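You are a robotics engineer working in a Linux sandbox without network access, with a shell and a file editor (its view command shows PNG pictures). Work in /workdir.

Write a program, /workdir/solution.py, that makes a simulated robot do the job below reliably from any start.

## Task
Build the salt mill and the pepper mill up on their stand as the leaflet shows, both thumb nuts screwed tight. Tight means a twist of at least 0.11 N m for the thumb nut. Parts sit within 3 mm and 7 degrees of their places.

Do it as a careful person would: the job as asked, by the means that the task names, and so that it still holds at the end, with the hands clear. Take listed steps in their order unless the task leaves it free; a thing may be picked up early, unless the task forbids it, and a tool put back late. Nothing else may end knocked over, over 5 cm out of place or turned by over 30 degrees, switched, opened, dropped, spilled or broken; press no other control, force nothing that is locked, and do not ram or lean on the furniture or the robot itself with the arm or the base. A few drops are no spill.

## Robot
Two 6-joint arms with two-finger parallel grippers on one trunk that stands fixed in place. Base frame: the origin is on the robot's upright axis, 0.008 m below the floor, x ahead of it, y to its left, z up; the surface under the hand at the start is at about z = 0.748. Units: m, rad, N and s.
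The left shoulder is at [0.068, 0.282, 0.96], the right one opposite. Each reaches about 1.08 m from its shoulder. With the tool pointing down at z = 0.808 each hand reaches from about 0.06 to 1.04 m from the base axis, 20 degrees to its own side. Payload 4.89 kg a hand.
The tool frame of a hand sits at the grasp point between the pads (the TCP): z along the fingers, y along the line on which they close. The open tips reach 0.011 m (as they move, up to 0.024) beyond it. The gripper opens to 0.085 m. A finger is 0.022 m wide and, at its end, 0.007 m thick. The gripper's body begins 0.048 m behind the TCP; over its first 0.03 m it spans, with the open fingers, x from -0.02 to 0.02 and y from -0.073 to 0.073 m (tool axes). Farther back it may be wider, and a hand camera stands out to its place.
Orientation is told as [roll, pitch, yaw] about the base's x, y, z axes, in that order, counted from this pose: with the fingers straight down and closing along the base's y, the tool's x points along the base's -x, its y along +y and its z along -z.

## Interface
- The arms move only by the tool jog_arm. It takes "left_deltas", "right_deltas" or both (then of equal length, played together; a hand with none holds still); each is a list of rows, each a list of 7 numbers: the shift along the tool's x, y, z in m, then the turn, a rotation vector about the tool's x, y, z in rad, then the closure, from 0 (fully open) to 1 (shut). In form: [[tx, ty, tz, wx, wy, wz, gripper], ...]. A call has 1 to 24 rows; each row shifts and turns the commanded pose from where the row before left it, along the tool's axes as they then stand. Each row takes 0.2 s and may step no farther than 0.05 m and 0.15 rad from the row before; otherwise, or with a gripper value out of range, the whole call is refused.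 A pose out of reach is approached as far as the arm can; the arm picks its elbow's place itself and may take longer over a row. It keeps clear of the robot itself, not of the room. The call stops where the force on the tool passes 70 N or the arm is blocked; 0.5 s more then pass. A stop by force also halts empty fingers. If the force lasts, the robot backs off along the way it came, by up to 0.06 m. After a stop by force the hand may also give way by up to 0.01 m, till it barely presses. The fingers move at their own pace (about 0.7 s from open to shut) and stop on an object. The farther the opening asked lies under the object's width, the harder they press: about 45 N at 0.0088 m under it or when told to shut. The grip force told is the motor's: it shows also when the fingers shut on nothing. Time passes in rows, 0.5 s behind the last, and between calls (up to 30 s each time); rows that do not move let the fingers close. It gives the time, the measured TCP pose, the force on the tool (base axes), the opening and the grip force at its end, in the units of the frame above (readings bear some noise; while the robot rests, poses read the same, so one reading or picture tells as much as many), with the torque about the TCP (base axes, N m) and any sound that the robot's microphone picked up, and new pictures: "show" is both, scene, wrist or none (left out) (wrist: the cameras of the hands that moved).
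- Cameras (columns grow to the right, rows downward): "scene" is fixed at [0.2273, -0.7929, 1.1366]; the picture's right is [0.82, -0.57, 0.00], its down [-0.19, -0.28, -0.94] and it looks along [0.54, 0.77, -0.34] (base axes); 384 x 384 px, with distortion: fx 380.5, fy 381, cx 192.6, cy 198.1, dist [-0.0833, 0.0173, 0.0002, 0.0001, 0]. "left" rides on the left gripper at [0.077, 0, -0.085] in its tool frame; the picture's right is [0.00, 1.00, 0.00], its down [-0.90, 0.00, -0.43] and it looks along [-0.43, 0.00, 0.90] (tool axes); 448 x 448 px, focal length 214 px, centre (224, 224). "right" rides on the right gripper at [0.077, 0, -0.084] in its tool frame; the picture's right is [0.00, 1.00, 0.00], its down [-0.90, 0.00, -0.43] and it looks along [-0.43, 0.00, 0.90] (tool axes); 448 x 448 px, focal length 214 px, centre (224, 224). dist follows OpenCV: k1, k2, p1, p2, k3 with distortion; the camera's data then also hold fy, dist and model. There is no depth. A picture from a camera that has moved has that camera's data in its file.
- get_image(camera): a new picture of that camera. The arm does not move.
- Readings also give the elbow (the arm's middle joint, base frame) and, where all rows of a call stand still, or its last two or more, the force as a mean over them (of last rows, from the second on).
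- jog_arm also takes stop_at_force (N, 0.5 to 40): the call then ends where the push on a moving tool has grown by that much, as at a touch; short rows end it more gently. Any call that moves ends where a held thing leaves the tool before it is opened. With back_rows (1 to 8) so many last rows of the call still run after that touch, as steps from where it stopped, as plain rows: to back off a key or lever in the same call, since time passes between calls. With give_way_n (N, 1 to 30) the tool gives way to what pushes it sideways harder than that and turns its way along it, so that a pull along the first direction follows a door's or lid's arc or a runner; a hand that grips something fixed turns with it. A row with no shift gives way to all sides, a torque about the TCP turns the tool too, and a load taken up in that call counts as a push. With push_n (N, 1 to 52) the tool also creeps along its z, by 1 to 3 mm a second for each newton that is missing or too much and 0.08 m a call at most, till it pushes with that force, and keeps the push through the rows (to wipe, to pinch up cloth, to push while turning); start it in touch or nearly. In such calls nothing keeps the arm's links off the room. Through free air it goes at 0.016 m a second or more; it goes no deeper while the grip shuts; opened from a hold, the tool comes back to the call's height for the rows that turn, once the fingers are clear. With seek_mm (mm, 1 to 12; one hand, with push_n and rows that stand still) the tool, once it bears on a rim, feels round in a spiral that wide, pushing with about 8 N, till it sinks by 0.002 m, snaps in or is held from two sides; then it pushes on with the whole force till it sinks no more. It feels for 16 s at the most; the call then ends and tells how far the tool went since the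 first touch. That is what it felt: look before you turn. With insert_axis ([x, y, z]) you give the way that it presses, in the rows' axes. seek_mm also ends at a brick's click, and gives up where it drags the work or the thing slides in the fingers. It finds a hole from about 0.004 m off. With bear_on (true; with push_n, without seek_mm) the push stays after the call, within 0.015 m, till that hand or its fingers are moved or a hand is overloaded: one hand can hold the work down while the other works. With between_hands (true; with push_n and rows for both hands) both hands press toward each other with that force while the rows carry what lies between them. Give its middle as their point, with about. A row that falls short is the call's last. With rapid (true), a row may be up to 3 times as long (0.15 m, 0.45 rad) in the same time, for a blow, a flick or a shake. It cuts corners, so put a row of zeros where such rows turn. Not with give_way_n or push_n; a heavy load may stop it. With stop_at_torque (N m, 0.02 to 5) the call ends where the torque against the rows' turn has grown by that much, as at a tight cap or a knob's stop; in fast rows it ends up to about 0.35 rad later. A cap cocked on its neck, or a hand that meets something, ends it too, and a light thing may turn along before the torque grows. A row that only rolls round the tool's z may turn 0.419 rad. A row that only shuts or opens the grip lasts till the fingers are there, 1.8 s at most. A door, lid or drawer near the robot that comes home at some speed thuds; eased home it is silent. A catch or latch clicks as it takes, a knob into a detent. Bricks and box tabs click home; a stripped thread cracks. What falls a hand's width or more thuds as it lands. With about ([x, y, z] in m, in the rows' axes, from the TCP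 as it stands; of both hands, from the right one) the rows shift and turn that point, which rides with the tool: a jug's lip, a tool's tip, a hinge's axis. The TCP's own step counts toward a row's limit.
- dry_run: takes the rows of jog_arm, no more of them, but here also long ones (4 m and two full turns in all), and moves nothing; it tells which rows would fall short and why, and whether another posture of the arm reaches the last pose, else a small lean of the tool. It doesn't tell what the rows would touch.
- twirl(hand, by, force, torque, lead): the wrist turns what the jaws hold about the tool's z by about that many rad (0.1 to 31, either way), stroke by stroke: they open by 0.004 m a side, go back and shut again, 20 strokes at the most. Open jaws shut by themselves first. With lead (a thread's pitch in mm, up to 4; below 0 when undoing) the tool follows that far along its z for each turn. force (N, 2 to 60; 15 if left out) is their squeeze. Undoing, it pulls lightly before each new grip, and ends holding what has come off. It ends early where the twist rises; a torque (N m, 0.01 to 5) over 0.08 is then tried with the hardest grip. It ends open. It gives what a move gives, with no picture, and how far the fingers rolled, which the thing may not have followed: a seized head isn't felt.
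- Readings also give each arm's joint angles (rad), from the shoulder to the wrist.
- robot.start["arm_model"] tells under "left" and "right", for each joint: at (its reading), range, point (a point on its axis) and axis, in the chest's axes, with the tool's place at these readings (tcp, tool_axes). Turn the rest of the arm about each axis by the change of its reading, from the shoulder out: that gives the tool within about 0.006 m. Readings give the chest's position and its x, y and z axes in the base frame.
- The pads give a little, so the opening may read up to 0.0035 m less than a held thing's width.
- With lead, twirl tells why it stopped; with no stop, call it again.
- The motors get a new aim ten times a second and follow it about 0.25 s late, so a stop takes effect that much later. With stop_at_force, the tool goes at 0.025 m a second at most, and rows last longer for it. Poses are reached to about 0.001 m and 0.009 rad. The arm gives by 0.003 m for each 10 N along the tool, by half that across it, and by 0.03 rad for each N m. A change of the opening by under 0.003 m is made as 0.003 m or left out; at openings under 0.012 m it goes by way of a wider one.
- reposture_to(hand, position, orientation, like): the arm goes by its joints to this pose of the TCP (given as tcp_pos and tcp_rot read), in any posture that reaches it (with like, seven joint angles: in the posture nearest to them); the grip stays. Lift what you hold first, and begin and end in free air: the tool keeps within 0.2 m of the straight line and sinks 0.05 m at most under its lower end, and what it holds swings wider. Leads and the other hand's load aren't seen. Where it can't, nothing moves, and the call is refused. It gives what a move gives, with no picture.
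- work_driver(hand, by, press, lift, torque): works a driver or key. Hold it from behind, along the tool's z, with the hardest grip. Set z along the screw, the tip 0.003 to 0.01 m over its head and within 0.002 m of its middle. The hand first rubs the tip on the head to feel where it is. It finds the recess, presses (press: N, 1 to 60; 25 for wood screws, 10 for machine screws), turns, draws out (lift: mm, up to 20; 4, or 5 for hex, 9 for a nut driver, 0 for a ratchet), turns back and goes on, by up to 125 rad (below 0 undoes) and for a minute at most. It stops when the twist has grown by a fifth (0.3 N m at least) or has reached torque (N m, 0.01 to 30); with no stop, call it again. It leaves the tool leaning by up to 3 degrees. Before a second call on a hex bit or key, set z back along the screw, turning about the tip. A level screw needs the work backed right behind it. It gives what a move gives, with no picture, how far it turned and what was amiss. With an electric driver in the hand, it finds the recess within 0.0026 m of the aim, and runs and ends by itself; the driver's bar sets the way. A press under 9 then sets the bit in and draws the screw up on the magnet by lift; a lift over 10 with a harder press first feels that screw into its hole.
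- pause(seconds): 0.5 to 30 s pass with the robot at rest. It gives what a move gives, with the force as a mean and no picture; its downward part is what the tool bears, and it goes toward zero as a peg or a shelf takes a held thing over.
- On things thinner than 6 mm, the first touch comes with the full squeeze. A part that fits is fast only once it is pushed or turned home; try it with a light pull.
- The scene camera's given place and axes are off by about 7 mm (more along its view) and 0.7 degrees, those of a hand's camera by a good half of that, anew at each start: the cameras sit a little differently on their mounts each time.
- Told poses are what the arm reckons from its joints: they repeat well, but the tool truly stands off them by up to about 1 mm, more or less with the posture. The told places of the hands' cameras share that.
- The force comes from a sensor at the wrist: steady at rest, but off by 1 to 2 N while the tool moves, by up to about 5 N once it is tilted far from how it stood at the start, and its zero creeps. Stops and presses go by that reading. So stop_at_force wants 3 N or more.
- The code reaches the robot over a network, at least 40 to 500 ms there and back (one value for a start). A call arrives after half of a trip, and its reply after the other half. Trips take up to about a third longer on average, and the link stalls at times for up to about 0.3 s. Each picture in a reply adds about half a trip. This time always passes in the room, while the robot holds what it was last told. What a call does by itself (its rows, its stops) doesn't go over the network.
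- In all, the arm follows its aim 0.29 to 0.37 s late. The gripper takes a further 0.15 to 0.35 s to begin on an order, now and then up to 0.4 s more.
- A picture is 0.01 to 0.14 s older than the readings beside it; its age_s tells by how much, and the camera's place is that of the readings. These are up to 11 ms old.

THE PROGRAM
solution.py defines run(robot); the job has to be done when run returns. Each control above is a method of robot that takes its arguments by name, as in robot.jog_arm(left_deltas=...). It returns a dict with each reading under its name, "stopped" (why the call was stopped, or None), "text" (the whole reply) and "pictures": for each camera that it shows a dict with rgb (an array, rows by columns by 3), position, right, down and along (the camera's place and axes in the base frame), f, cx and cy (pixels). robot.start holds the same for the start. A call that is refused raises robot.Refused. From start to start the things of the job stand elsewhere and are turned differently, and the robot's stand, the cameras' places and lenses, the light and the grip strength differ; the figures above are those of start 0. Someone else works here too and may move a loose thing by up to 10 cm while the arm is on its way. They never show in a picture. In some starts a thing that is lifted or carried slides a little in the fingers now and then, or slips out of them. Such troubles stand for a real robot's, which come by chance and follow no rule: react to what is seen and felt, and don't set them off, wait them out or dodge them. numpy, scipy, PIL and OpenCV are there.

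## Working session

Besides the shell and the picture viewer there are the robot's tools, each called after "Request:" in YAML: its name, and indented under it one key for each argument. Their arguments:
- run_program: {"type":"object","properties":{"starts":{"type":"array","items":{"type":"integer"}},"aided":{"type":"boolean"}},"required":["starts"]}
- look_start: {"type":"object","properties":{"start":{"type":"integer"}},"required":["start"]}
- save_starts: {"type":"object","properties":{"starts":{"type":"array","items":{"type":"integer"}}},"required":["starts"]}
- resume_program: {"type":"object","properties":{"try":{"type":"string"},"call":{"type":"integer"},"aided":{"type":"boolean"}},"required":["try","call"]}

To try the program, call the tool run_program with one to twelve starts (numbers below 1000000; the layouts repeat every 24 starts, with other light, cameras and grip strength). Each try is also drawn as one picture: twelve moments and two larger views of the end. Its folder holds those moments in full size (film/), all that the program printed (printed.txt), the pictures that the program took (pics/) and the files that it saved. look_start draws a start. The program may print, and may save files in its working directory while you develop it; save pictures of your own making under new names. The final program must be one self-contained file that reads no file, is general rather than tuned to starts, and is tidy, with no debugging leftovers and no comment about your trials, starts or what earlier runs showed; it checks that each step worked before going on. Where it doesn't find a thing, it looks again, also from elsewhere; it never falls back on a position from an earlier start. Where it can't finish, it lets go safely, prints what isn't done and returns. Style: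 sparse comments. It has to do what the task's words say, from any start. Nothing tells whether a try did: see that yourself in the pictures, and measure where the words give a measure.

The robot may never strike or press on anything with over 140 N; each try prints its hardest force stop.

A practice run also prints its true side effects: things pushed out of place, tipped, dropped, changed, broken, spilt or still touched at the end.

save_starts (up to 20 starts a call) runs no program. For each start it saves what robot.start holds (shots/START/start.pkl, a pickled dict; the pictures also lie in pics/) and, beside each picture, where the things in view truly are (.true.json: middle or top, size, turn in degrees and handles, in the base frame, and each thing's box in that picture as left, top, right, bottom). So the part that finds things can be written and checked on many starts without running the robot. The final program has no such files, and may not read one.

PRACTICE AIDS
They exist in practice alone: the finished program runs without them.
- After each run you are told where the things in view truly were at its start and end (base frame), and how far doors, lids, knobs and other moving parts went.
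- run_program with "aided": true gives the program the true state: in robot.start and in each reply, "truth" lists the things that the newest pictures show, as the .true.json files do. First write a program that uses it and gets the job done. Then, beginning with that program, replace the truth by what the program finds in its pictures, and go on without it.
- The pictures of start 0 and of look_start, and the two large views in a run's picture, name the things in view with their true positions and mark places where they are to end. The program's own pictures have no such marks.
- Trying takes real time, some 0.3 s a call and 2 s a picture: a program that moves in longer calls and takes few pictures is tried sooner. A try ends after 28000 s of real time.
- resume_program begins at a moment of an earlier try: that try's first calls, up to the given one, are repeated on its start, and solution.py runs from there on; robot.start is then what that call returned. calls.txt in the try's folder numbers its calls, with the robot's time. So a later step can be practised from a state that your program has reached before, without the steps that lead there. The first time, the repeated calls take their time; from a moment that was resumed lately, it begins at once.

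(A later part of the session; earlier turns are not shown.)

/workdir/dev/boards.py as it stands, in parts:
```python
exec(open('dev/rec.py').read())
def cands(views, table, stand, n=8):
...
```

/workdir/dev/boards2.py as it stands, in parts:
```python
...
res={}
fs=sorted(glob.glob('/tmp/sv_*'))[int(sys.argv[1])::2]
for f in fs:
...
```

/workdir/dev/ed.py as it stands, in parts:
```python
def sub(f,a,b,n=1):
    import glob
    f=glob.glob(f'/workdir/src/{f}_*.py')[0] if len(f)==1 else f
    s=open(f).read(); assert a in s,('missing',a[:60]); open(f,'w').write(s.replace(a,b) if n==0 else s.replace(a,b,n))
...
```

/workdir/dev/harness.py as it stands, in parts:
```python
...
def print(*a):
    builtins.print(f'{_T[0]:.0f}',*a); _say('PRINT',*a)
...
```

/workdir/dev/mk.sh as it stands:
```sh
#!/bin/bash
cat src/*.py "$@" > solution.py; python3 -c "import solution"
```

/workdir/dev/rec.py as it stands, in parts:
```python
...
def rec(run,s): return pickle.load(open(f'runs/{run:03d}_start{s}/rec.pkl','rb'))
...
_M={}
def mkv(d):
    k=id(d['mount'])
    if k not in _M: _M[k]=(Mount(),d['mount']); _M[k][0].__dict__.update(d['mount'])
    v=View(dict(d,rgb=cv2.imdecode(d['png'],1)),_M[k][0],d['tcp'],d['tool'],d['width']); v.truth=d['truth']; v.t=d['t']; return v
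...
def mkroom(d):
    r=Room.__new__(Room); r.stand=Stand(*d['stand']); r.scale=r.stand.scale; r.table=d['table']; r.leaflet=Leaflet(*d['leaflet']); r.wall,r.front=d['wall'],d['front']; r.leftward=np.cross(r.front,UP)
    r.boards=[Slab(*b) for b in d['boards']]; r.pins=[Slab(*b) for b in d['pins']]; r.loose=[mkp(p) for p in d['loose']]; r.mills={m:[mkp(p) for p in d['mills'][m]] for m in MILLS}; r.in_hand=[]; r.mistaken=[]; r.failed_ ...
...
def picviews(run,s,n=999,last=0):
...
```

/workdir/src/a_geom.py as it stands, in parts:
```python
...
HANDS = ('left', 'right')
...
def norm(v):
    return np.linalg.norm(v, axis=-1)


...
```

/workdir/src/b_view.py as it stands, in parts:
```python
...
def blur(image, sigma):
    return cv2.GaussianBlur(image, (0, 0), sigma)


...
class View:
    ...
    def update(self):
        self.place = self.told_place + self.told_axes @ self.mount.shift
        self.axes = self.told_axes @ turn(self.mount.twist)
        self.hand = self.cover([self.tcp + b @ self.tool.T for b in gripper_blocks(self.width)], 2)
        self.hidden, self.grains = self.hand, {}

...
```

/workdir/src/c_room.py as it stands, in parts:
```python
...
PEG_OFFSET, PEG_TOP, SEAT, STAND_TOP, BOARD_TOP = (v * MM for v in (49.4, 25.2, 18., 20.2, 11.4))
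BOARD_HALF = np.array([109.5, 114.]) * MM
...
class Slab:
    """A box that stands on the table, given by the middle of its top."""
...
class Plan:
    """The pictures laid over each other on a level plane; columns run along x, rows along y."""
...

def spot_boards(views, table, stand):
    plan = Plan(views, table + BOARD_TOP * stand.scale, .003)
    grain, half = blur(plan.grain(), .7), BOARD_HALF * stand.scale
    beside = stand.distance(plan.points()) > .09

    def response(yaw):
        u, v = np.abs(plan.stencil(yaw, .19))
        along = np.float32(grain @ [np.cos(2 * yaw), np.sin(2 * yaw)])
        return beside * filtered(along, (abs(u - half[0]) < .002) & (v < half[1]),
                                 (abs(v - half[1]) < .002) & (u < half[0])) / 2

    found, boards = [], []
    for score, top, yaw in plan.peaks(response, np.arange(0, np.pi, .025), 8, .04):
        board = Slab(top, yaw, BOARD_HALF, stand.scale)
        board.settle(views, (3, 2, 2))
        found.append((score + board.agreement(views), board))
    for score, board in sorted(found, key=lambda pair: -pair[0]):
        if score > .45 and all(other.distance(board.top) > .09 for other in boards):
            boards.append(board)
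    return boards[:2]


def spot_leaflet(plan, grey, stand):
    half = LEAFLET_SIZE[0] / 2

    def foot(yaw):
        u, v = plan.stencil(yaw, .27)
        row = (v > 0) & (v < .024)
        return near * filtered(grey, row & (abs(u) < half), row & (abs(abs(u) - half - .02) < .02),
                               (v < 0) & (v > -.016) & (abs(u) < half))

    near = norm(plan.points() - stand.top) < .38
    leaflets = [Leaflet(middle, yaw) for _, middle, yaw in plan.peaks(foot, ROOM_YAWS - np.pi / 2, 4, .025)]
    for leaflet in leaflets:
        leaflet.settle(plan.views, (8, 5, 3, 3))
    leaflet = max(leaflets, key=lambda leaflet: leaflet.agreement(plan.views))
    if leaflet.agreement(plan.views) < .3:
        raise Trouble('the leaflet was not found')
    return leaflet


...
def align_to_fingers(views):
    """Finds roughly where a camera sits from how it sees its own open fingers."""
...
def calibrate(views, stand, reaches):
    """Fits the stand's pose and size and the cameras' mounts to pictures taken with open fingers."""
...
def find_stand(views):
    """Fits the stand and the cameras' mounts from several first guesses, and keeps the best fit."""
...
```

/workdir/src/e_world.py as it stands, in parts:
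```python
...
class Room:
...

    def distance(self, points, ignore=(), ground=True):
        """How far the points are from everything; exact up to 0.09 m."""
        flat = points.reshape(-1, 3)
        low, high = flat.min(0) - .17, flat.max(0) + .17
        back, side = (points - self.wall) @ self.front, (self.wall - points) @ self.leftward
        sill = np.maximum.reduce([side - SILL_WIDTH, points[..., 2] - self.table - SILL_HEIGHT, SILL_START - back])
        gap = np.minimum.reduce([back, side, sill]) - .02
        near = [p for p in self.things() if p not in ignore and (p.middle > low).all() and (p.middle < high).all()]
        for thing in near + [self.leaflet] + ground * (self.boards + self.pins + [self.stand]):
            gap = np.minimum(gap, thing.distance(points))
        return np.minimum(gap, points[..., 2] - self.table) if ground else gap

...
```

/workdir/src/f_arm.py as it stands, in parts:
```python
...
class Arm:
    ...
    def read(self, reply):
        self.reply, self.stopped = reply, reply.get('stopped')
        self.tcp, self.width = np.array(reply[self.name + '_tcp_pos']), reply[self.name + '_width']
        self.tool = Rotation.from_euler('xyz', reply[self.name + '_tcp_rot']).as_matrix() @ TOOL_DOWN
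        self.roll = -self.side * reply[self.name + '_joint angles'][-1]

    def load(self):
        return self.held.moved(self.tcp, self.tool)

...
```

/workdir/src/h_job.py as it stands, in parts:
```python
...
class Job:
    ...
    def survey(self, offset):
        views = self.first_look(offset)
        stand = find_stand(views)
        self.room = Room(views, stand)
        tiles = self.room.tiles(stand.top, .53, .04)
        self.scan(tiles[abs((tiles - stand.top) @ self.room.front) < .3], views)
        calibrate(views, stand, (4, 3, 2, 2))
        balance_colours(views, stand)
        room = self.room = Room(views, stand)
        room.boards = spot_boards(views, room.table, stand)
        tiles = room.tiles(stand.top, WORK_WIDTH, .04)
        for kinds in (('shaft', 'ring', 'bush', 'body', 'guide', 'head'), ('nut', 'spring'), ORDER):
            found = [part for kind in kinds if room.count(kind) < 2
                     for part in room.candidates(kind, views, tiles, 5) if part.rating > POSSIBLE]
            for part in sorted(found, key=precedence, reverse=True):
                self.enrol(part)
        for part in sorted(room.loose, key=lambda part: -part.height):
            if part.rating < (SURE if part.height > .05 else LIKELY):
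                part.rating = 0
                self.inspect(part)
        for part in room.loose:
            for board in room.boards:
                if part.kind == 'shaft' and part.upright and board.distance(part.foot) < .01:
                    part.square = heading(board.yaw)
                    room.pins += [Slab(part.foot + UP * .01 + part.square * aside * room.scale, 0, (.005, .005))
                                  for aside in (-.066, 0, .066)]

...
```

```bash
cd /workdir && export OMP_NUM_THREADS=1 && cat dev/ed.py && PYTHONPATH=dev python3 - <<'E'
from ed import *
sub('c','''def spot_boards(views, table, stand):
    plan = Plan(views, table + BOARD_TOP * stand.scale, .003)
    grain, half = blur(plan.grain(), .7), BOARD_HALF * stand.scale
    beside = stand.distance(plan.points()) > .09
''','''def spot_boards(views, room):
    """The boards, sought away from the table's and the leaflet's edges, which would pass for theirs."""
    plan = Plan(views, room.table + BOARD_TOP * room.scale, .003)
    grain, half, points = blur(plan.grain(), .7), BOARD_HALF * room.scale, plan.points()
    beside = np.minimum(room.stand.distance(points), room.leaflet.distance(points)) > .09
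    beside &= np.minimum(*room.wall_gaps(points)) > .17
''')
sub('c','board = Slab(top, yaw, BOARD_HALF, stand.scale)','board = Slab(top, yaw, BOARD_HALF, room.scale)')
sub('h','spot_boards(views, room.table, stand)','spot_boards(views, room)')
sub('e','''    def distance(self, points, ignore=(), ground=True):
''','''    def wall_gaps(self, points):
        return (points - self.wall) @ self.front, (self.wall - points) @ self.leftward

    def distance(self, points, ignore=(), ground=True):
''')
sub('e','back, side = (points - self.wall) @ self.front, (self.wall - points) @ self.leftward','back, side = self.wall_gaps(points)')
E
diff -r src bak/src031
cat > dev/boards3.py <<'E'
exec(open('dev/rec.py').read())
import inspect
src=open('src/c_room.py').read(); f=src[src.index('def spot_boards'):src.index('def spot_leaflet')]
exec(f.replace('def spot_boards','def spot2').replace('return boards[:2]','return boards, found'))
def check(tag,V,room,true):
    B,F=spot2(V,room); err=max(min(norm(b.top[:2]-t[:2]) for b in B[:2]) for t in true)
    sc={id(b):s for s,b in F}
    rival=[sc[id(b)]-max([s for s,o in F if o is not b and b.distance(o.top)<.09]+[0]) for b in B[:2]]
    print(tag,len(B),f'err{err*1e3:.1f} weakest{sc[id(B[1])]:.2f} third{sc[id(B[2])] if len(B)>2 else 0:.2f} margin{min(rival):.2f}',flush=True)
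for f in sorted(glob.glob('/tmp/sv_*'))[int(sys.argv[1])::2]:
    D,r=pickle.load(open(f,'rb')); _M.clear(); room=mkroom(r); check(f[8:-4],[mkv(d) for d in D],room,[b.top for b in room.boards])
if sys.argv[1]=='0':
    V=picviews(32,161,24)
    for h in HANDS: align_to_fingers([v for v in V[:14] if v.hand_name==h])
    for v in V: v.update()
    stand=find_stand(V[:14])
    for n in (20,24):
        calibrate(V[:n],stand,(4,3,2,2)); check('161',V[:n],Room(V[:n],stand),np.array([[.648,.152],[.641,-.337]]))
E
(python3 dev/boards3.py 0 >/tmp/c0.txt & python3 dev/boards3.py 1 >/tmp/c1.txt; wait); cat /tmp/c0.txt /tmp/c1.txt | paste - -
```

```text
def sub(f,a,b,n=1):
    import glob
    f=glob.glob(f'/workdir/src/{f}_*.py')[0] if len(f)==1 else f
    s=open(f).read(); assert a in s,('missing',a[:60]); open(f,'w').write(s.replace(a,b) if n==0 else s.replace(a,b,n))
def span(f,a,z,b):
    import glob
    f=glob.glob(f'/workdir/src/{f}_*.py')[0] if len(f)==1 else f
    s=open(f).read(); i=s.index(a); j=s.index(z,i+1) if z else len(s); open(f,'w').write(s[:i]+b+s[j:])
diff -r src/c_room.py bak/src031/c_room.py
175,180c175,178
< def spot_boards(views, room):
<     """The boards, sought away from the table's and the leaflet's edges, which would pass for theirs."""
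<     plan = Plan(views, room.table + BOARD_TOP * room.scale, .003)
<     grain, half, points = blur(plan.grain(), .7), BOARD_HALF * room.scale, plan.points()
<     beside = np.minimum(room.stand.distance(points), room.leaflet.distance(points)) > .09
<     beside &= np.minimum(*room.wall_gaps(points)) > .17
---
> def spot_boards(views, table, stand):
>     plan = Plan(views, table + BOARD_TOP * stand.scale, .003)
>     grain, half = blur(plan.grain(), .7), BOARD_HALF * stand.scale
>     beside = stand.distance(plan.points()) > .09
190c188
<         board = Slab(top, yaw, BOARD_HALF, room.scale)
---
>         board = Slab(top, yaw, BOARD_HALF, stand.scale)
diff -r src/e_world.py bak/src031/e_world.py
58,60d57
<     def wall_gaps(self, points):
<         return (points - self.wall) @ self.front, (self.wall - points) @ self.leftward
< 
65c62
<         back, side = self.wall_gaps(points)
---
>         back, side = (points - self.wall) @ self.front, (self.wall - points) @ self.leftward
diff -r src/h_job.py bak/src031/h_job.py
101c101
<         room.boards = spot_boards(views, room)
---
>         room.boards = spot_boards(views, room.table, stand)
21_75 2 err0.0 weakest1.65 third0.00 margin0.81	21_78 2 err0.0 weakest1.02 third0.00 margin0.28
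21_80 3 err0.0 weakest1.27 third0.74 margin0.61	21_82 2 err0.0 weakest1.23 third0.00 margin0.48
21_86 2 err0.0 weakest1.24 third0.00 margin0.56	21_88 2 err0.0 weakest1.51 third0.00 margin0.74
23_100 2 err0.0 weakest1.31 third0.00 margin0.50	23_102 2 err0.0 weakest1.19 third0.00 margin0.33
23_104 3 err0.0 weakest1.04 third0.72 margin0.47	23_106 2 err0.0 weakest1.48 third0.00 margin0.65
23_96 2 err0.0 weakest1.45 third0.00 margin0.61	23_98 3 err0.0 weakest1.25 third0.75 margin0.50
24_107 2 err0.0 weakest1.22 third0.00 margin0.63	24_109 2 err0.0 weakest1.39 third0.00 margin0.61
24_111 2 err0.0 weakest1.30 third0.00 margin0.52	24_113 2 err0.0 weakest1.09 third0.00 margin0.49
24_115 2 err0.0 weakest1.28 third0.00 margin0.56	24_117 2 err0.0 weakest1.37 third0.00 margin0.58
27_119 2 err0.0 weakest1.27 third0.00 margin0.51	27_121 2 err0.0 weakest1.24 third0.00 margin0.41
27_123 2 err0.0 weakest1.46 third0.00 margin0.71	27_125 2 err0.0 weakest1.42 third0.00 margin0.51
27_127 2 err0.0 weakest1.26 third0.00 margin0.59	27_129 2 err0.0 weakest1.07 third0.00 margin0.31
30_140 2 err0.0 weakest1.31 third0.00 margin0.71	30_144 2 err0.0 weakest1.42 third0.00 margin0.62
30_146 2 err0.0 weakest1.23 third0.00 margin0.48	30_148 2 err0.0 weakest1.30 third0.00 margin0.48
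30_150 2 err0.0 weakest1.23 third0.00 margin0.34	30_152 2 err0.0 weakest1.53 third0.00 margin0.77
31_154 2 err0.0 weakest1.41 third0.00 margin0.61	31_157 2 err0.0 weakest1.20 third0.00 margin0.50
31_164 2 err0.0 weakest1.42 third0.00 margin0.77	31_169 2 err0.0 weakest1.27 third0.00 margin0.53
31_172 2 err0.0 weakest1.05 third0.00 margin0.31	31_175 2 err0.0 weakest1.26 third0.00 margin0.61
161 2 err0.6 weakest0.96 third0.00 margin0.37	161 2 err0.5 weakest0.95 third0.00 margin0.39
21_76 2 err0.0 weakest1.21 third0.00 margin0.47	21_79 2 err0.0 weakest1.18 third0.00 margin0.55
21_81 2 err0.0 weakest1.11 third0.00 margin0.36	21_84 2 err0.0 weakest1.21 third0.00 margin0.60
21_87 2 err0.0 weakest1.40 third0.00 margin0.58	21_90 2 err0.0 weakest1.38 third0.00 margin0.58
23_101 2 err0.0 weakest1.47 third0.00 margin0.56	23_103 2 err0.0 weakest1.11 third0.00 margin0.50
23_105 2 err0.0 weakest1.13 third0.00 margin0.33	23_92 2 err0.0 weakest1.23 third0.00 margin0.59
23_97 2 err0.0 weakest1.26 third0.00 margin0.51	23_99 2 err0.0 weakest1.31 third0.00 margin0.58
24_108 2 err0.0 weakest1.40 third0.00 margin0.71	24_110 2 err0.0 weakest1.41 third0.00 margin0.65
24_112 2 err0.0 weakest1.46 third0.00 margin0.76	24_114 2 err0.0 weakest1.45 third0.00 margin0.57
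24_116 2 err0.0 weakest1.52 third0.00 margin0.78	24_118 3 err0.0 weakest1.31 third0.77 margin0.42
27_120 2 err0.0 weakest1.43 third0.00 margin0.57	27_122 3 err0.0 weakest1.22 third0.75 margin0.45
27_124 2 err0.0 weakest1.24 third0.00 margin0.47	27_126 2 err0.0 weakest1.24 third0.00 margin0.35
27_128 2 err0.0 weakest1.53 third0.00 margin0.63	27_130 2 err0.0 weakest1.36 third0.00 margin0.55
30_143 2 err0.0 weakest1.15 third0.00 margin0.43	30_145 2 err0.0 weakest1.31 third0.00 margin0.53
30_147 2 err0.0 weakest1.54 third0.00 margin0.75	30_149 2 err0.0 weakest1.41 third0.00 margin0.52
30_151 2 err0.0 weakest1.16 third0.00 margin0.50	30_153 2 err0.0 weakest1.15 third0.00 margin0.39
31_155 2 err0.0 weakest1.41 third0.00 margin0.64	31_158 2 err0.0 weakest1.34 third0.00 margin0.61
31_167 2 err0.0 weakest1.31 third0.00 margin0.56	31_171 2 err0.0 weakest1.62 third0.00 margin0.78
31_174 2 err0.0 weakest1.26 third0.00 margin0.35	31_177 3 err0.0 weakest1.03 third0.60 margin0.36
```

```bash
cd /workdir && export OMP_NUM_THREADS=1 && cp -r src bak/src033 && dev/mk.sh && cp solution.py bak/solution033.py && md5sum solution.py && wc -l solution.py && python3 -m pyflakes solution.py 2>&1 | head; grep -n "pickle\|open(\|harness" solution.py; timeout 500 python3 dev/mock2.py 18:41 17:27 2>&1 | tail -8 | cut -c1-200
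```

```text
f1f1ea1e8168ca440f710c0544eb9c3a  solution.py
1999 solution.py
python3.13: No module named pyflakes
18:41 23 714 39 side0.73 bod90R-2>36^12 bod90R-0.8>6^12
17:27 25 792 55 side0.74 bod90L1.7>56^21 bod90L-0.8>6^13 gui31R0>3^8 hea16R0>5^6
```

Request:
run_program:
  starts: [161,178,179,180,181,182,183,184,185,186,187,188]

```text
start 161: the program ran to its end; ended at 1344 s after 462 calls; force stops 0; side effects: none; picture: runs/033_start161/film.png
truly, at the start (base frame, m): slate mill stand middle [0.674, -0.078, 0.763], turned 153.0 degrees; white burr shaft middle [0.727, 0.142, 0.829], turned -90.0 degrees; white burr ring middle [0.61, -0.332, 0.771], turned 121.0 degrees; coil spring middle [0.793, 0.113, 0.76], turned -64.0 degrees; red bush middle [0.54, 0.302, 0.755], turned -91.0 degrees; pale mill body middle [0.743, 0.322, 0.773], turned -4.0 degrees; black shaft guide middle [0.572, 0.228, 0.769], turned 82.0 degrees; pale mill head middle [0.58, -0.228, 0.778], turned -132.0 degrees; grey burr shaft middle [0.721, -0.331, 0.829], turned -92.0 degrees; grey burr ring middle [0.664, 0.107, 0.771], turned -60.0 degrees; coil spring middle [0.676, -0.474, 0.76], turned 37.0 degrees; red bush middle [0.766, -0.484, 0.755], turned -80.0 degrees; dark mill body middle [0.696, -0.26, 0.804], turned -77.0 degrees; black shaft guide middle [0.526, -0.378, 0.769], turned -172.0 degrees; dark mill head middle [0.509, 0.204, 0.767], turned -178.0 degrees; thumb nut middle [0.508, -0.075, 0.759], turned -83.0 degrees
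truly, at the end (base frame, m): slate mill stand middle [0.674, -0.078, 0.763], turned 153.0 degrees; white burr shaft middle [0.719, -0.101, 0.836], turned -125.0 degrees; white burr ring middle [0.719, -0.1, 0.778], turned -89.0 degrees; coil spring middle [0.629, -0.054, 0.798], turned -96.0 degrees; red bush middle [0.72, -0.101, 0.814], turned 155.0 degrees; pale mill head middle [0.719, -0.101, 0.875], turned -119.0 degrees; grey burr shaft middle [0.63, -0.055, 0.836], turned -32.0 degrees; grey burr ring middle [0.629, -0.054, 0.778], turned -71.0 degrees; coil spring middle [0.72, -0.102, 0.798], turned 54.0 degrees; red bush middle [0.629, -0.055, 0.814], turned -117.0 degrees; dark mill body middle [0.629, -0.055, 0.815], turned -42.0 degrees; black shaft guide middle [0.629, -0.055, 0.859], turned -139.0 degrees; dark mill head middle [0.629, -0.055, 0.875], turned 155.0 degrees; thumb nut middle [0.719, -0.101, 0.901], turned -52.0 degrees; thumb nut middle [0.63, -0.055, 0.901], turned 119.0 degrees; right mill board middle [0.643, -0.338, 0.76], turned -92.0 degrees
salt spring: the fingers closed to 0 mm, which is not the width of the spring
Both mills are built and their nuts are tight.

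start 178: the program ran to its end; ended at 1467 s after 511 calls; force stops 0; side effects: none; picture: runs/033_start178/film.png
truly, at the start (base frame, m): slate mill stand middle [0.689, -0.035, 0.751], turned -76.0 degrees; white burr shaft middle [0.781, 0.205, 0.824], turned -97.0 degrees; white burr ring middle [0.616, -0.276, 0.76], turned -97.0 degrees; coil spring middle [0.812, 0.011, 0.748], turned 158.0 degrees; red bush middle [0.637, 0.343, 0.755], turned -63.0 degrees; pale mill body middle [0.699, 0.436, 0.762], turned -97.0 degrees; black shaft guide middle [0.879, 0.295, 0.744], turned -134.0 degrees; pale mill head middle [0.572, -0.361, 0.768], turned 51.0 degrees; grey burr shaft middle [0.706, -0.288, 0.824], turned -97.0 degrees; grey burr ring middle [0.647, 0.249, 0.76], turned -87.0 degrees; coil spring middle [0.78, -0.205, 0.748], turned -42.0 degrees; red bush middle [0.569, 0.023, 0.742], turned 99.0 degrees; dark mill body middle [0.501, -0.244, 0.796], turned 153.0 degrees; black shaft guide middle [0.505, -0.024, 0.744], turned 0.0 degrees; dark mill head middle [0.56, 0.347, 0.762], turned 74.0 degrees; thumb nut middle [0.8, 0.05, 0.749], turned -81.0 degrees
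truly, at the end (base frame, m): slate mill stand middle [0.689, -0.035, 0.751], turned -76.0 degrees; pale mill body middle [0.675, 0.019, 0.808], turned 47.0 degrees; pale mill head middle [0.675, 0.019, 0.873], turned 81.0 degrees; grey burr ring middle [0.703, -0.088, 0.767], turned -114.0 degrees; dark mill body middle [0.703, -0.089, 0.808], turned 169.0 degrees; dark mill head middle [0.703, -0.089, 0.873], turned 32.0 degrees; thumb nut middle [0.702, -0.088, 0.902], turned 110.0 degrees; thumb nut middle [0.676, 0.019, 0.902], turned 154.0 degrees; right mill board middle [0.62, -0.289, 0.748], turned -97.0 degrees
pepper body: the body is not where it was seen
Both mills are built and their nuts are tight.

start 179: the program ran to its end; ended at 1441 s after 533 calls; force stops 0; side effects: none; picture: runs/033_start179/film.png
truly, at the start (base frame, m): slate mill stand middle [0.705, -0.056, 0.756], turned -108.0 degrees; white burr shaft middle [0.855, 0.155, 0.826], turned -102.0 degrees; white burr ring middle [0.66, -0.284, 0.765], turned -102.0 degrees; coil spring middle [0.797, 0.112, 0.766], turned 16.0 degrees; red bush middle [0.906, 0.106, 0.748], turned 84.0 degrees; pale mill body middle [0.985, 0.188, 0.766], turned 73.0 degrees; black shaft guide middle [0.682, 0.33, 0.757], turned -49.0 degrees; pale mill head middle [0.602, -0.227, 0.772], turned 91.0 degrees; grey burr shaft middle [0.746, -0.304, 0.826], turned -102.0 degrees; grey burr ring middle [0.813, 0.232, 0.765], turned -9.0 degrees; coil spring middle [0.844, -0.069, 0.753], turned -146.0 degrees; red bush middle [0.619, -0.446, 0.748], turned 102.0 degrees; dark mill body middle [0.467, -0.236, 0.766], turned -108.0 degrees; black shaft guide middle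 [0.717, -0.404, 0.762], turned 44.0 degrees; dark mill head middle [0.922, 0.304, 0.76], turned 72.0 degrees; thumb nut middle [0.599, 0.006, 0.751], turned -170.0 degrees
truly, at the end (base frame, m): slate mill stand middle [0.705, -0.056, 0.756], turned -108.0 degrees; pale mill body middle [0.721, -0.005, 0.811], turned 16.0 degrees; pale mill head middle [0.721, -0.005, 0.874], turned 106.0 degrees; grey burr shaft middle [0.688, -0.106, 0.834], turned -114.0 degrees; dark mill body middle [0.688, -0.106, 0.811], turned -133.0 degrees; dark mill head middle [0.689, -0.107, 0.874], turned 14.0 degrees; thumb nut middle [0.721, -0.005, 0.902], turned 92.0 degrees; thumb nut middle [0.688, -0.106, 0.902], turned -61.0 degrees
salt body: the body slipped out of the fingers
Both mills are built and their nuts are tight.

start 180: the program ran to its end; ended at 1236 s after 473 calls; force stops 0; side effects: none; picture: runs/033_start180/film.png
truly, at the start (base frame, m): slate mill stand middle [0.714, -0.064, 0.758], turned 164.0 degrees; white burr shaft middle [0.85, 0.154, 0.829], turned -94.0 degrees; white burr ring middle [0.698, -0.314, 0.766], turned -87.0 degrees; coil spring middle [0.843, -0.169, 0.755], turned 92.0 degrees; red bush middle [0.811, 0.372, 0.749], turned -35.0 degrees; pale mill body middle [0.831, 0.091, 0.802], turned -154.0 degrees; black shaft guide middle [0.68, 0.341, 0.751], turned -51.0 degrees; pale mill head middle [0.804, -0.467, 0.762], turned -137.0 degrees; grey burr shaft middle [0.786, -0.311, 0.829], turned -87.0 degrees; grey burr ring middle [0.805, 0.218, 0.766], turned 107.0 degrees; coil spring middle [0.725, -0.25, 0.767], turned 26.0 degrees; red bush middle [0.818, -0.237, 0.762], turned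 -40.0 degrees; dark mill body middle [0.756, -0.39, 0.802], turned -174.0 degrees; black shaft guide middle [0.664, -0.199, 0.759], turned 20.0 degrees; dark mill head middle [0.66, 0.125, 0.774], turned -26.0 degrees; thumb nut middle [0.917, 0.257, 0.753], turned 149.0 degrees
truly, at the end (base frame, m): slate mill stand middle [0.714, -0.064, 0.758], turned 164.0 degrees; white burr ring middle [0.765, -0.079, 0.774], turned -42.0 degrees; pale mill body middle [0.765, -0.08, 0.813], turned -166.0 degrees; pale mill head middle [0.766, -0.079, 0.877], turned -107.0 degrees; grey burr shaft middle [0.662, -0.049, 0.836], turned -114.0 degrees; dark mill body middle [0.662, -0.048, 0.813], turned -143.0 degrees; dark mill head middle [0.662, -0.048, 0.877], turned -40.0 degrees; thumb nut middle [0.766, -0.079, 0.905], turned -17.0 degrees; thumb nut middle [0.662, -0.049, 0.905], turned -153.0 degrees
Both mills are built and their nuts are tight.

start 181: the program ran to its end; ended at 1203 s after 489 calls; force stops 0; side effects: none; picture: runs/033_start181/film.png
truly, at the start (base frame, m): slate mill stand middle [0.648, 0.226, 0.762], turned -85.0 degrees; white burr shaft middle [0.675, 0.526, 0.831], turned -76.0 degrees; white burr ring middle [0.72, 0.036, 0.771], turned -90.0 degrees; coil spring middle [0.757, 0.574, 0.76], turned -159.0 degrees; red bush middle [0.475, 0.175, 0.754], turned -101.0 degrees; pale mill body middle [0.615, 0.607, 0.805], turned 47.0 degrees; black shaft guide middle [0.443, 0.526, 0.756], turned 37.0 degrees; pale mill head middle [0.794, 0.14, 0.773], turned 53.0 degrees; grey burr shaft middle [0.786, 0.018, 0.831], turned -79.0 degrees; grey burr ring middle [0.592, 0.504, 0.771], turned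 -76.0 degrees; coil spring middle [0.558, -0.045, 0.76], turned -114.0 degrees; red bush middle [0.782, 0.37, 0.754], turned -37.0 degrees; dark mill body middle [0.874, -0.136, 0.773], turned -137.0 degrees; black shaft guide middle [0.753, -0.065, 0.768], turned -36.0 degrees; dark mill head middle [0.513, 0.255, 0.766], turned -32.0 degrees; thumb nut middle [0.702, 0.425, 0.77], turned 88.0 degrees
truly, at the end (base frame, m): slate mill stand middle [0.648, 0.226, 0.762], turned -85.0 degrees; white burr ring middle [0.644, 0.279, 0.778], turned -134.0 degrees; pale mill body middle [0.644, 0.279, 0.816], turned 17.0 degrees; pale mill head middle [0.643, 0.279, 0.879], turned 6.0 degrees; dark mill body middle [0.652, 0.174, 0.816], turned 121.0 degrees; dark mill head middle [0.653, 0.173, 0.879], turned -16.0 degrees; thumb nut middle [0.653, 0.174, 0.906], turned -165.0 degrees; thumb nut middle [0.644, 0.279, 0.906], turned -140.0 degrees; left mill board middle [0.594, 0.517, 0.759], turned -76.0 degrees
Both mills are built and their nuts are tight.

start 182: the program ran to its end; ended at 1138 s after 438 calls; force stops 0; side effects: none; picture: runs/033_start182/film.png
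truly, at the start (base frame, m): slate mill stand middle [0.653, -0.003, 0.756], turned 73.0 degrees; white burr shaft middle [0.79, 0.232, 0.822], turned -96.0 degrees; white burr ring middle [0.656, -0.236, 0.765], turned 83.0 degrees; coil spring middle [0.618, 0.151, 0.766], turned -162.0 degrees; red bush middle [0.772, -0.023, 0.749], turned -8.0 degrees; pale mill body middle [0.895, 0.3, 0.786], turned 101.0 degrees; black shaft guide middle [0.709, 0.393, 0.751], turned -172.0 degrees; pale mill head middle [0.641, -0.415, 0.767], turned 37.0 degrees; grey burr shaft middle [0.75, -0.276, 0.822], turned -90.0 degrees; grey burr ring middle [0.708, 0.238, 0.765], turned -96.0 degrees; coil spring middle [0.846, -0.36, 0.754], turned 74.0 degrees; red bush middle [0.79, -0.084, 0.749], turned 26.0 degrees; dark mill body middle [0.729, -0.375, 0.797], turned -126.0 degrees; black shaft guide middle [0.547, -0.221, 0.757], turned -178.0 degrees; dark mill head middle [0.817, 0.078, 0.76], turned 7.0 degrees; thumb nut middle [0.835, 0.145, 0.752], turned -144.0 degrees
truly, at the end (base frame, m): slate mill stand middle [0.653, -0.003, 0.756], turned 73.0 degrees; white burr ring middle [0.639, -0.051, 0.771], turned 97.0 degrees; pale mill body middle [0.639, -0.052, 0.808], turned 71.0 degrees; pale mill head middle [0.639, -0.051, 0.868], turned 66.0 degrees; dark mill body middle [0.666, 0.045, 0.808], turned -97.0 degrees; dark mill head middle [0.667, 0.045, 0.868], turned 7.0 degrees; thumb nut middle [0.638, -0.051, 0.893], turned 102.0 degrees; thumb nut middle [0.667, 0.045, 0.893], turned 33.0 degrees
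Both mills are built and their nuts are tight.

start 183: the program ran to its end; ended at 1784 s after 859 calls; force stops 0; side effects: none; picture: runs/033_start183/film.png
truly, at the start (base frame, m): slate mill stand middle [0.673, 0.102, 0.743], turned -146.0 degrees; white burr shaft middle [0.704, 0.328, 0.808], turned -91.0 degrees; white burr ring middle [0.662, -0.127, 0.751], turned -86.0 degrees; coil spring middle [0.74, 0.404, 0.752], turned -20.0 degrees; red bush middle [0.554, 0.242, 0.747], turned -67.0 degrees; pale mill body middle [0.524, 0.428, 0.783], turned 107.0 degrees; black shaft guide middle [0.792, 0.37, 0.737], turned 163.0 degrees; pale mill head middle [0.652, -0.061, 0.758], turned 111.0 degrees; grey burr shaft middle [0.742, -0.124, 0.808], turned -86.0 degrees; grey burr ring middle [0.58, 0.318, 0.751], turned -95.0 degrees; coil spring middle [0.607, -0.158, 0.752], turned -54.0 degrees; red bush middle [0.651, -0.279, 0.735], turned 173.0 degrees; dark mill body middle [0.828, -0.256, 0.753], turned 61.0 degrees; black shaft guide middle [0.57, -0.053, 0.748], turned -130.0 degrees; dark mill head middle [0.619, 0.529, 0.747], turned 113.0 degrees; thumb nut middle [0.669, 0.2, 0.739], turned -142.0 degrees
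truly, at the end (base frame, m): slate mill stand middle [0.673, 0.102, 0.743], turned -147.0 degrees; pale mill body middle [0.714, 0.129, 0.793], turned 77.0 degrees; pale mill head middle [0.714, 0.129, 0.852], turned 140.0 degrees; dark mill body middle [0.632, 0.076, 0.793], turned 119.0 degrees; dark mill head middle [0.632, 0.075, 0.852], turned 68.0 degrees; thumb nut middle [0.703, 0.205, 0.741], turned -131.0 degrees; thumb nut middle [0.714, 0.129, 0.877], turned -9.0 degrees; left mill board middle [0.628, 0.339, 0.74], turned -91.0 degrees
salt ring: the ring slipped out of the fingers
salt ring: the ring slipped out of the fingers
salt nut: the nut slipped out of the fingers
salt nut: the fingers met something on their way to the nut
pepper nut: the fingers met something on their way to the nut
pepper nut: the fingers met something on their way to the nut
pepper nut: the fingers met something on their way to the nut
pepper nut: what looked like a nut cannot be picked up
pepper nut: a nut was not found
pepper nut: the fingers met something on their way to the nut
pepper nut: the fingers met something on their way to the nut
pepper nut: the fingers met something on their way to the nut
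pepper nut: the fingers met something on their way to the nut
pepper nut: what looked like a nut cannot be picked up
pepper nut: a nut was not found
Trouble: the nut of the pepper mill could not be fitted
Not done: pepper nut

start 184: the program ran to its end; ended at 1315 s after 512 calls; force stops 0; side effects: none; picture: runs/033_start184/film.png
truly, at the start (base frame, m): slate mill stand middle [0.729, -0.006, 0.759], turned 74.0 degrees; white burr shaft middle [0.85, 0.214, 0.822], turned -103.0 degrees; white burr ring middle [0.655, -0.225, 0.767], turned -12.0 degrees; coil spring middle [0.582, 0.013, 0.756], turned -1.0 degrees; red bush middle [0.712, 0.127, 0.751], turned -94.0 degrees; pale mill body middle [0.834, 0.019, 0.768], turned -167.0 degrees; black shaft guide middle [0.951, 0.271, 0.753], turned -23.0 degrees; pale mill head middle [0.638, -0.402, 0.762], turned -23.0 degrees; grey burr shaft middle [0.726, -0.287, 0.822], turned -114.0 degrees; grey burr ring middle [0.773, 0.229, 0.767], turned -103.0 degrees; coil spring middle [0.517, -0.262, 0.751], turned 69.0 degrees; red bush middle [0.798, -0.067, 0.751], turned 121.0 degrees; dark mill body middle [0.776, -0.399, 0.768], turned 65.0 degrees; black shaft guide middle [0.533, -0.217, 0.753], turned 6.0 degrees; dark mill head middle [0.65, 0.364, 0.762], turned -7.0 degrees; thumb nut middle [0.662, 0.276, 0.755], turned 23.0 degrees
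truly, at the end (base frame, m): slate mill stand middle [0.729, -0.006, 0.759], turned 74.0 degrees; white burr ring middle [0.716, -0.052, 0.773], turned 63.0 degrees; pale mill body middle [0.717, -0.052, 0.808], turned 31.0 degrees; pale mill head middle [0.716, -0.052, 0.866], turned 7.0 degrees; dark mill body middle [0.742, 0.04, 0.808], turned -178.0 degrees; dark mill head middle [0.743, 0.04, 0.866], turned -51.0 degrees; thumb nut middle [0.742, 0.04, 0.89], turned -27.0 degrees; thumb nut middle [0.716, -0.052, 0.89], turned 34.0 degrees
Both mills are built and their nuts are tight.

start 185: the program ran to its end; ended at 1232 s after 463 calls; force stops 0; side effects: none; picture: runs/033_start185/film.png
truly, at the start (base frame, m): slate mill stand middle [0.674, -0.078, 0.763], turned 153.0 degrees; white burr shaft middle [0.727, 0.142, 0.829], turned -90.0 degrees; white burr ring middle [0.61, -0.332, 0.771], turned 121.0 degrees; coil spring middle [0.793, 0.113, 0.76], turned -64.0 degrees; red bush middle [0.54, 0.302, 0.755], turned -91.0 degrees; pale mill body middle [0.743, 0.322, 0.773], turned -4.0 degrees; black shaft guide middle [0.572, 0.228, 0.769], turned 82.0 degrees; pale mill head middle [0.58, -0.228, 0.778], turned -132.0 degrees; grey burr shaft middle [0.721, -0.331, 0.829], turned -92.0 degrees; grey burr ring middle [0.664, 0.107, 0.771], turned -60.0 degrees; coil spring middle [0.676, -0.474, 0.76], turned 37.0 degrees; red bush middle [0.766, -0.484, 0.755], turned -80.0 degrees; dark mill body middle [0.696, -0.26, 0.804], turned -77.0 degrees; black shaft guide middle [0.526, -0.378, 0.769], turned -172.0 degrees; dark mill head middle [0.509, 0.204, 0.767], turned -178.0 degrees; thumb nut middle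 [0.508, -0.075, 0.759], turned -83.0 degrees
truly, at the end (base frame, m): slate mill stand middle [0.674, -0.078, 0.763], turned 153.0 degrees; white burr shaft middle [0.719, -0.101, 0.836], turned -125.0 degrees; pale mill body middle [0.719, -0.101, 0.815], turned -14.0 degrees; black shaft guide middle [0.719, -0.101, 0.859], turned 67.0 degrees; pale mill head middle [0.719, -0.101, 0.875], turned -119.0 degrees; grey burr shaft middle [0.629, -0.055, 0.836], turned -35.0 degrees; dark mill body middle [0.63, -0.055, 0.815], turned -61.0 degrees; dark mill head middle [0.629, -0.055, 0.875], turned 153.0 degrees; thumb nut middle [0.719, -0.101, 0.901], turned -52.0 degrees; thumb nut middle [0.629, -0.055, 0.901], turned 117.0 degrees; right mill board middle [0.643, -0.338, 0.76], turned -92.0 degrees
Both mills are built and their nuts are tight.

start 186: the program ran to its end; ended at 1640 s after 649 calls; force stops 0; side effects: none; picture: runs/033_start186/film.png
truly, at the start (base frame, m): slate mill stand middle [0.695, -0.071, 0.758], turned -166.0 degrees; white burr shaft middle [0.746, 0.219, 0.825], turned -81.0 degrees; white burr ring middle [0.726, -0.28, 0.766], turned -154.0 degrees; coil spring middle [0.79, 0.262, 0.75], turned -78.0 degrees; red bush middle [0.504, -0.072, 0.75], turned 180.0 degrees; pale mill body middle [0.829, 0.275, 0.787], turned 111.0 degrees; black shaft guide middle [0.716, 0.384, 0.752], turned 9.0 degrees; pale mill head middle [0.602, -0.374, 0.761], turned 129.0 degrees; grey burr shaft middle [0.816, -0.256, 0.825], turned -81.0 degrees; grey burr ring middle [0.664, 0.203, 0.766], turned -81.0 degrees; coil spring middle [0.778, 0.073, 0.755], turned 176.0 degrees; red bush middle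 [0.498, -0.287, 0.75], turned -35.0 degrees; dark mill body middle [0.932, -0.345, 0.769], turned -107.0 degrees; black shaft guide middle [0.67, -0.201, 0.763], turned -99.0 degrees; dark mill head middle [0.518, 0.309, 0.768], turned 56.0 degrees; thumb nut middle [0.608, 0.056, 0.753], turned -175.0 degrees
truly, at the end (base frame, m): slate mill stand middle [0.695, -0.071, 0.758], turned -166.0 degrees; white burr ring middle [0.745, -0.058, 0.773], turned -156.0 degrees; pale mill body middle [0.746, -0.059, 0.81], turned 66.0 degrees; pale mill head middle [0.745, -0.058, 0.871], turned 160.0 degrees; dark mill body middle [0.645, -0.082, 0.81], turned 73.0 degrees; dark mill head middle [0.646, -0.083, 0.871], turned 19.0 degrees; thumb nut middle [0.745, -0.058, 0.897], turned 103.0 degrees; thumb nut middle [0.646, -0.083, 0.897], turned -35.0 degrees
salt bush: the bush slipped out of the fingers
pepper nut: the nut slipped out of the fingers
Both mills are built and their nuts are tight.

start 187: the program ran to its end; ended at 1867 s after 737 calls; force stops 0; side effects: none; picture: runs/033_start187/film.png
truly, at the start (base frame, m): slate mill stand middle [0.768, -0.06, 0.752], turned -95.0 degrees; white burr shaft middle [0.856, 0.185, 0.825], turned -99.0 degrees; white burr ring middle [0.709, -0.277, 0.761], turned 6.0 degrees; coil spring middle [0.672, 0.216, 0.762], turned 174.0 degrees; red bush middle [0.667, 0.104, 0.756], turned 74.0 degrees; pale mill body middle [0.869, 0.305, 0.797], turned -102.0 degrees; black shaft guide middle [0.802, 0.108, 0.758], turned -138.0 degrees; pale mill head middle [0.728, -0.469, 0.756], turned 109.0 degrees; grey burr shaft middle [0.834, -0.305, 0.825], turned -95.0 degrees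; grey burr ring middle [0.77, 0.221, 0.761], turned 97.0 degrees; coil spring middle [0.897, -0.238, 0.743], turned 87.0 degrees; red bush middle [0.802, -0.458, 0.746], turned 174.0 degrees; dark mill body middle [0.803, -0.248, 0.797], turned 85.0 degrees; black shaft guide middle [0.601, -0.355, 0.748], turned 68.0 degrees; dark mill head middle [0.651, 0.002, 0.756], turned -80.0 degrees; thumb nut middle [0.768, 0.279, 0.76], turned 67.0 degrees
truly, at the end (base frame, m): slate mill stand middle [0.768, -0.06, 0.752], turned -95.0 degrees; pale mill body middle [0.773, -0.005, 0.809], turned -133.0 degrees; pale mill head middle [0.772, -0.004, 0.875], turned 138.0 degrees; dark mill body middle [0.764, -0.115, 0.809], turned 102.0 degrees; dark mill head middle [0.763, -0.116, 0.875], turned -93.0 degrees; thumb nut middle [0.764, -0.115, 0.903], turned -108.0 degrees; thumb nut middle [0.772, -0.005, 0.903], turned 13.0 degrees
salt shaft: the shaft did not go on
salt ring: the ring is not where it was seen
Both mills are built and their nuts are tight.

start 188: the program ran to its end; ended at 1593 s after 584 calls; force stops 0; side effects: none; picture: runs/033_start188/film.png
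truly, at the start (base frame, m): slate mill stand middle [0.636, -0.057, 0.761], turned -80.0 degrees; white burr shaft middle [0.699, 0.199, 0.833], turned -90.0 degrees; white burr ring middle [0.658, -0.286, 0.77], turned -92.0 degrees; coil spring middle [0.76, -0.079, 0.759], turned -109.0 degrees; red bush middle [0.507, -0.029, 0.753], turned 71.0 degrees; pale mill body middle [0.544, 0.185, 0.806], turned 70.0 degrees; black shaft guide middle [0.478, 0.311, 0.762], turned 142.0 degrees; pale mill head middle [0.484, -0.386, 0.766], turned -57.0 degrees; grey burr shaft middle [0.76, -0.293, 0.833], turned -86.0 degrees; grey burr ring middle [0.628, 0.229, 0.77], turned 97.0 degrees; coil spring middle [0.712, -0.233, 0.771], turned -164.0 degrees; red bush middle [0.627, -0.227, 0.766], turned -25.0 degrees; dark mill body middle [0.593, -0.367, 0.806], turned 178.0 degrees; black shaft guide middle [0.479, -0.301, 0.755], turned 167.0 degrees; dark mill head middle [0.46, 0.235, 0.771], turned 143.0 degrees; thumb nut middle [0.774, 0.328, 0.757], turned -162.0 degrees
truly, at the end (base frame, m): slate mill stand middle [0.636, -0.057, 0.761], turned -80.0 degrees; white burr ring middle [0.626, -0.003, 0.778], turned -60.0 degrees; pale mill body middle [0.626, -0.002, 0.817], turned 72.0 degrees; pale mill head middle [0.626, -0.003, 0.882], turned -10.0 degrees; dark mill body middle [0.644, -0.111, 0.817], turned -147.0 degrees; dark mill head middle [0.645, -0.11, 0.882], turned 117.0 degrees; thumb nut middle [0.645, -0.111, 0.91], turned 33.0 degrees; thumb nut middle [0.626, -0.003, 0.91], turned -172.0 degrees; left mill board middle [0.615, 0.209, 0.758], turned -90.0 degrees
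salt ring: the ring slipped out of the fingers
pepper body: the body slipped out of the fingers
salt guide: the guide slipped out of the fingers
salt nut: the nut slipped out of the fingers
Both mills are built and their nuts are tight.
```

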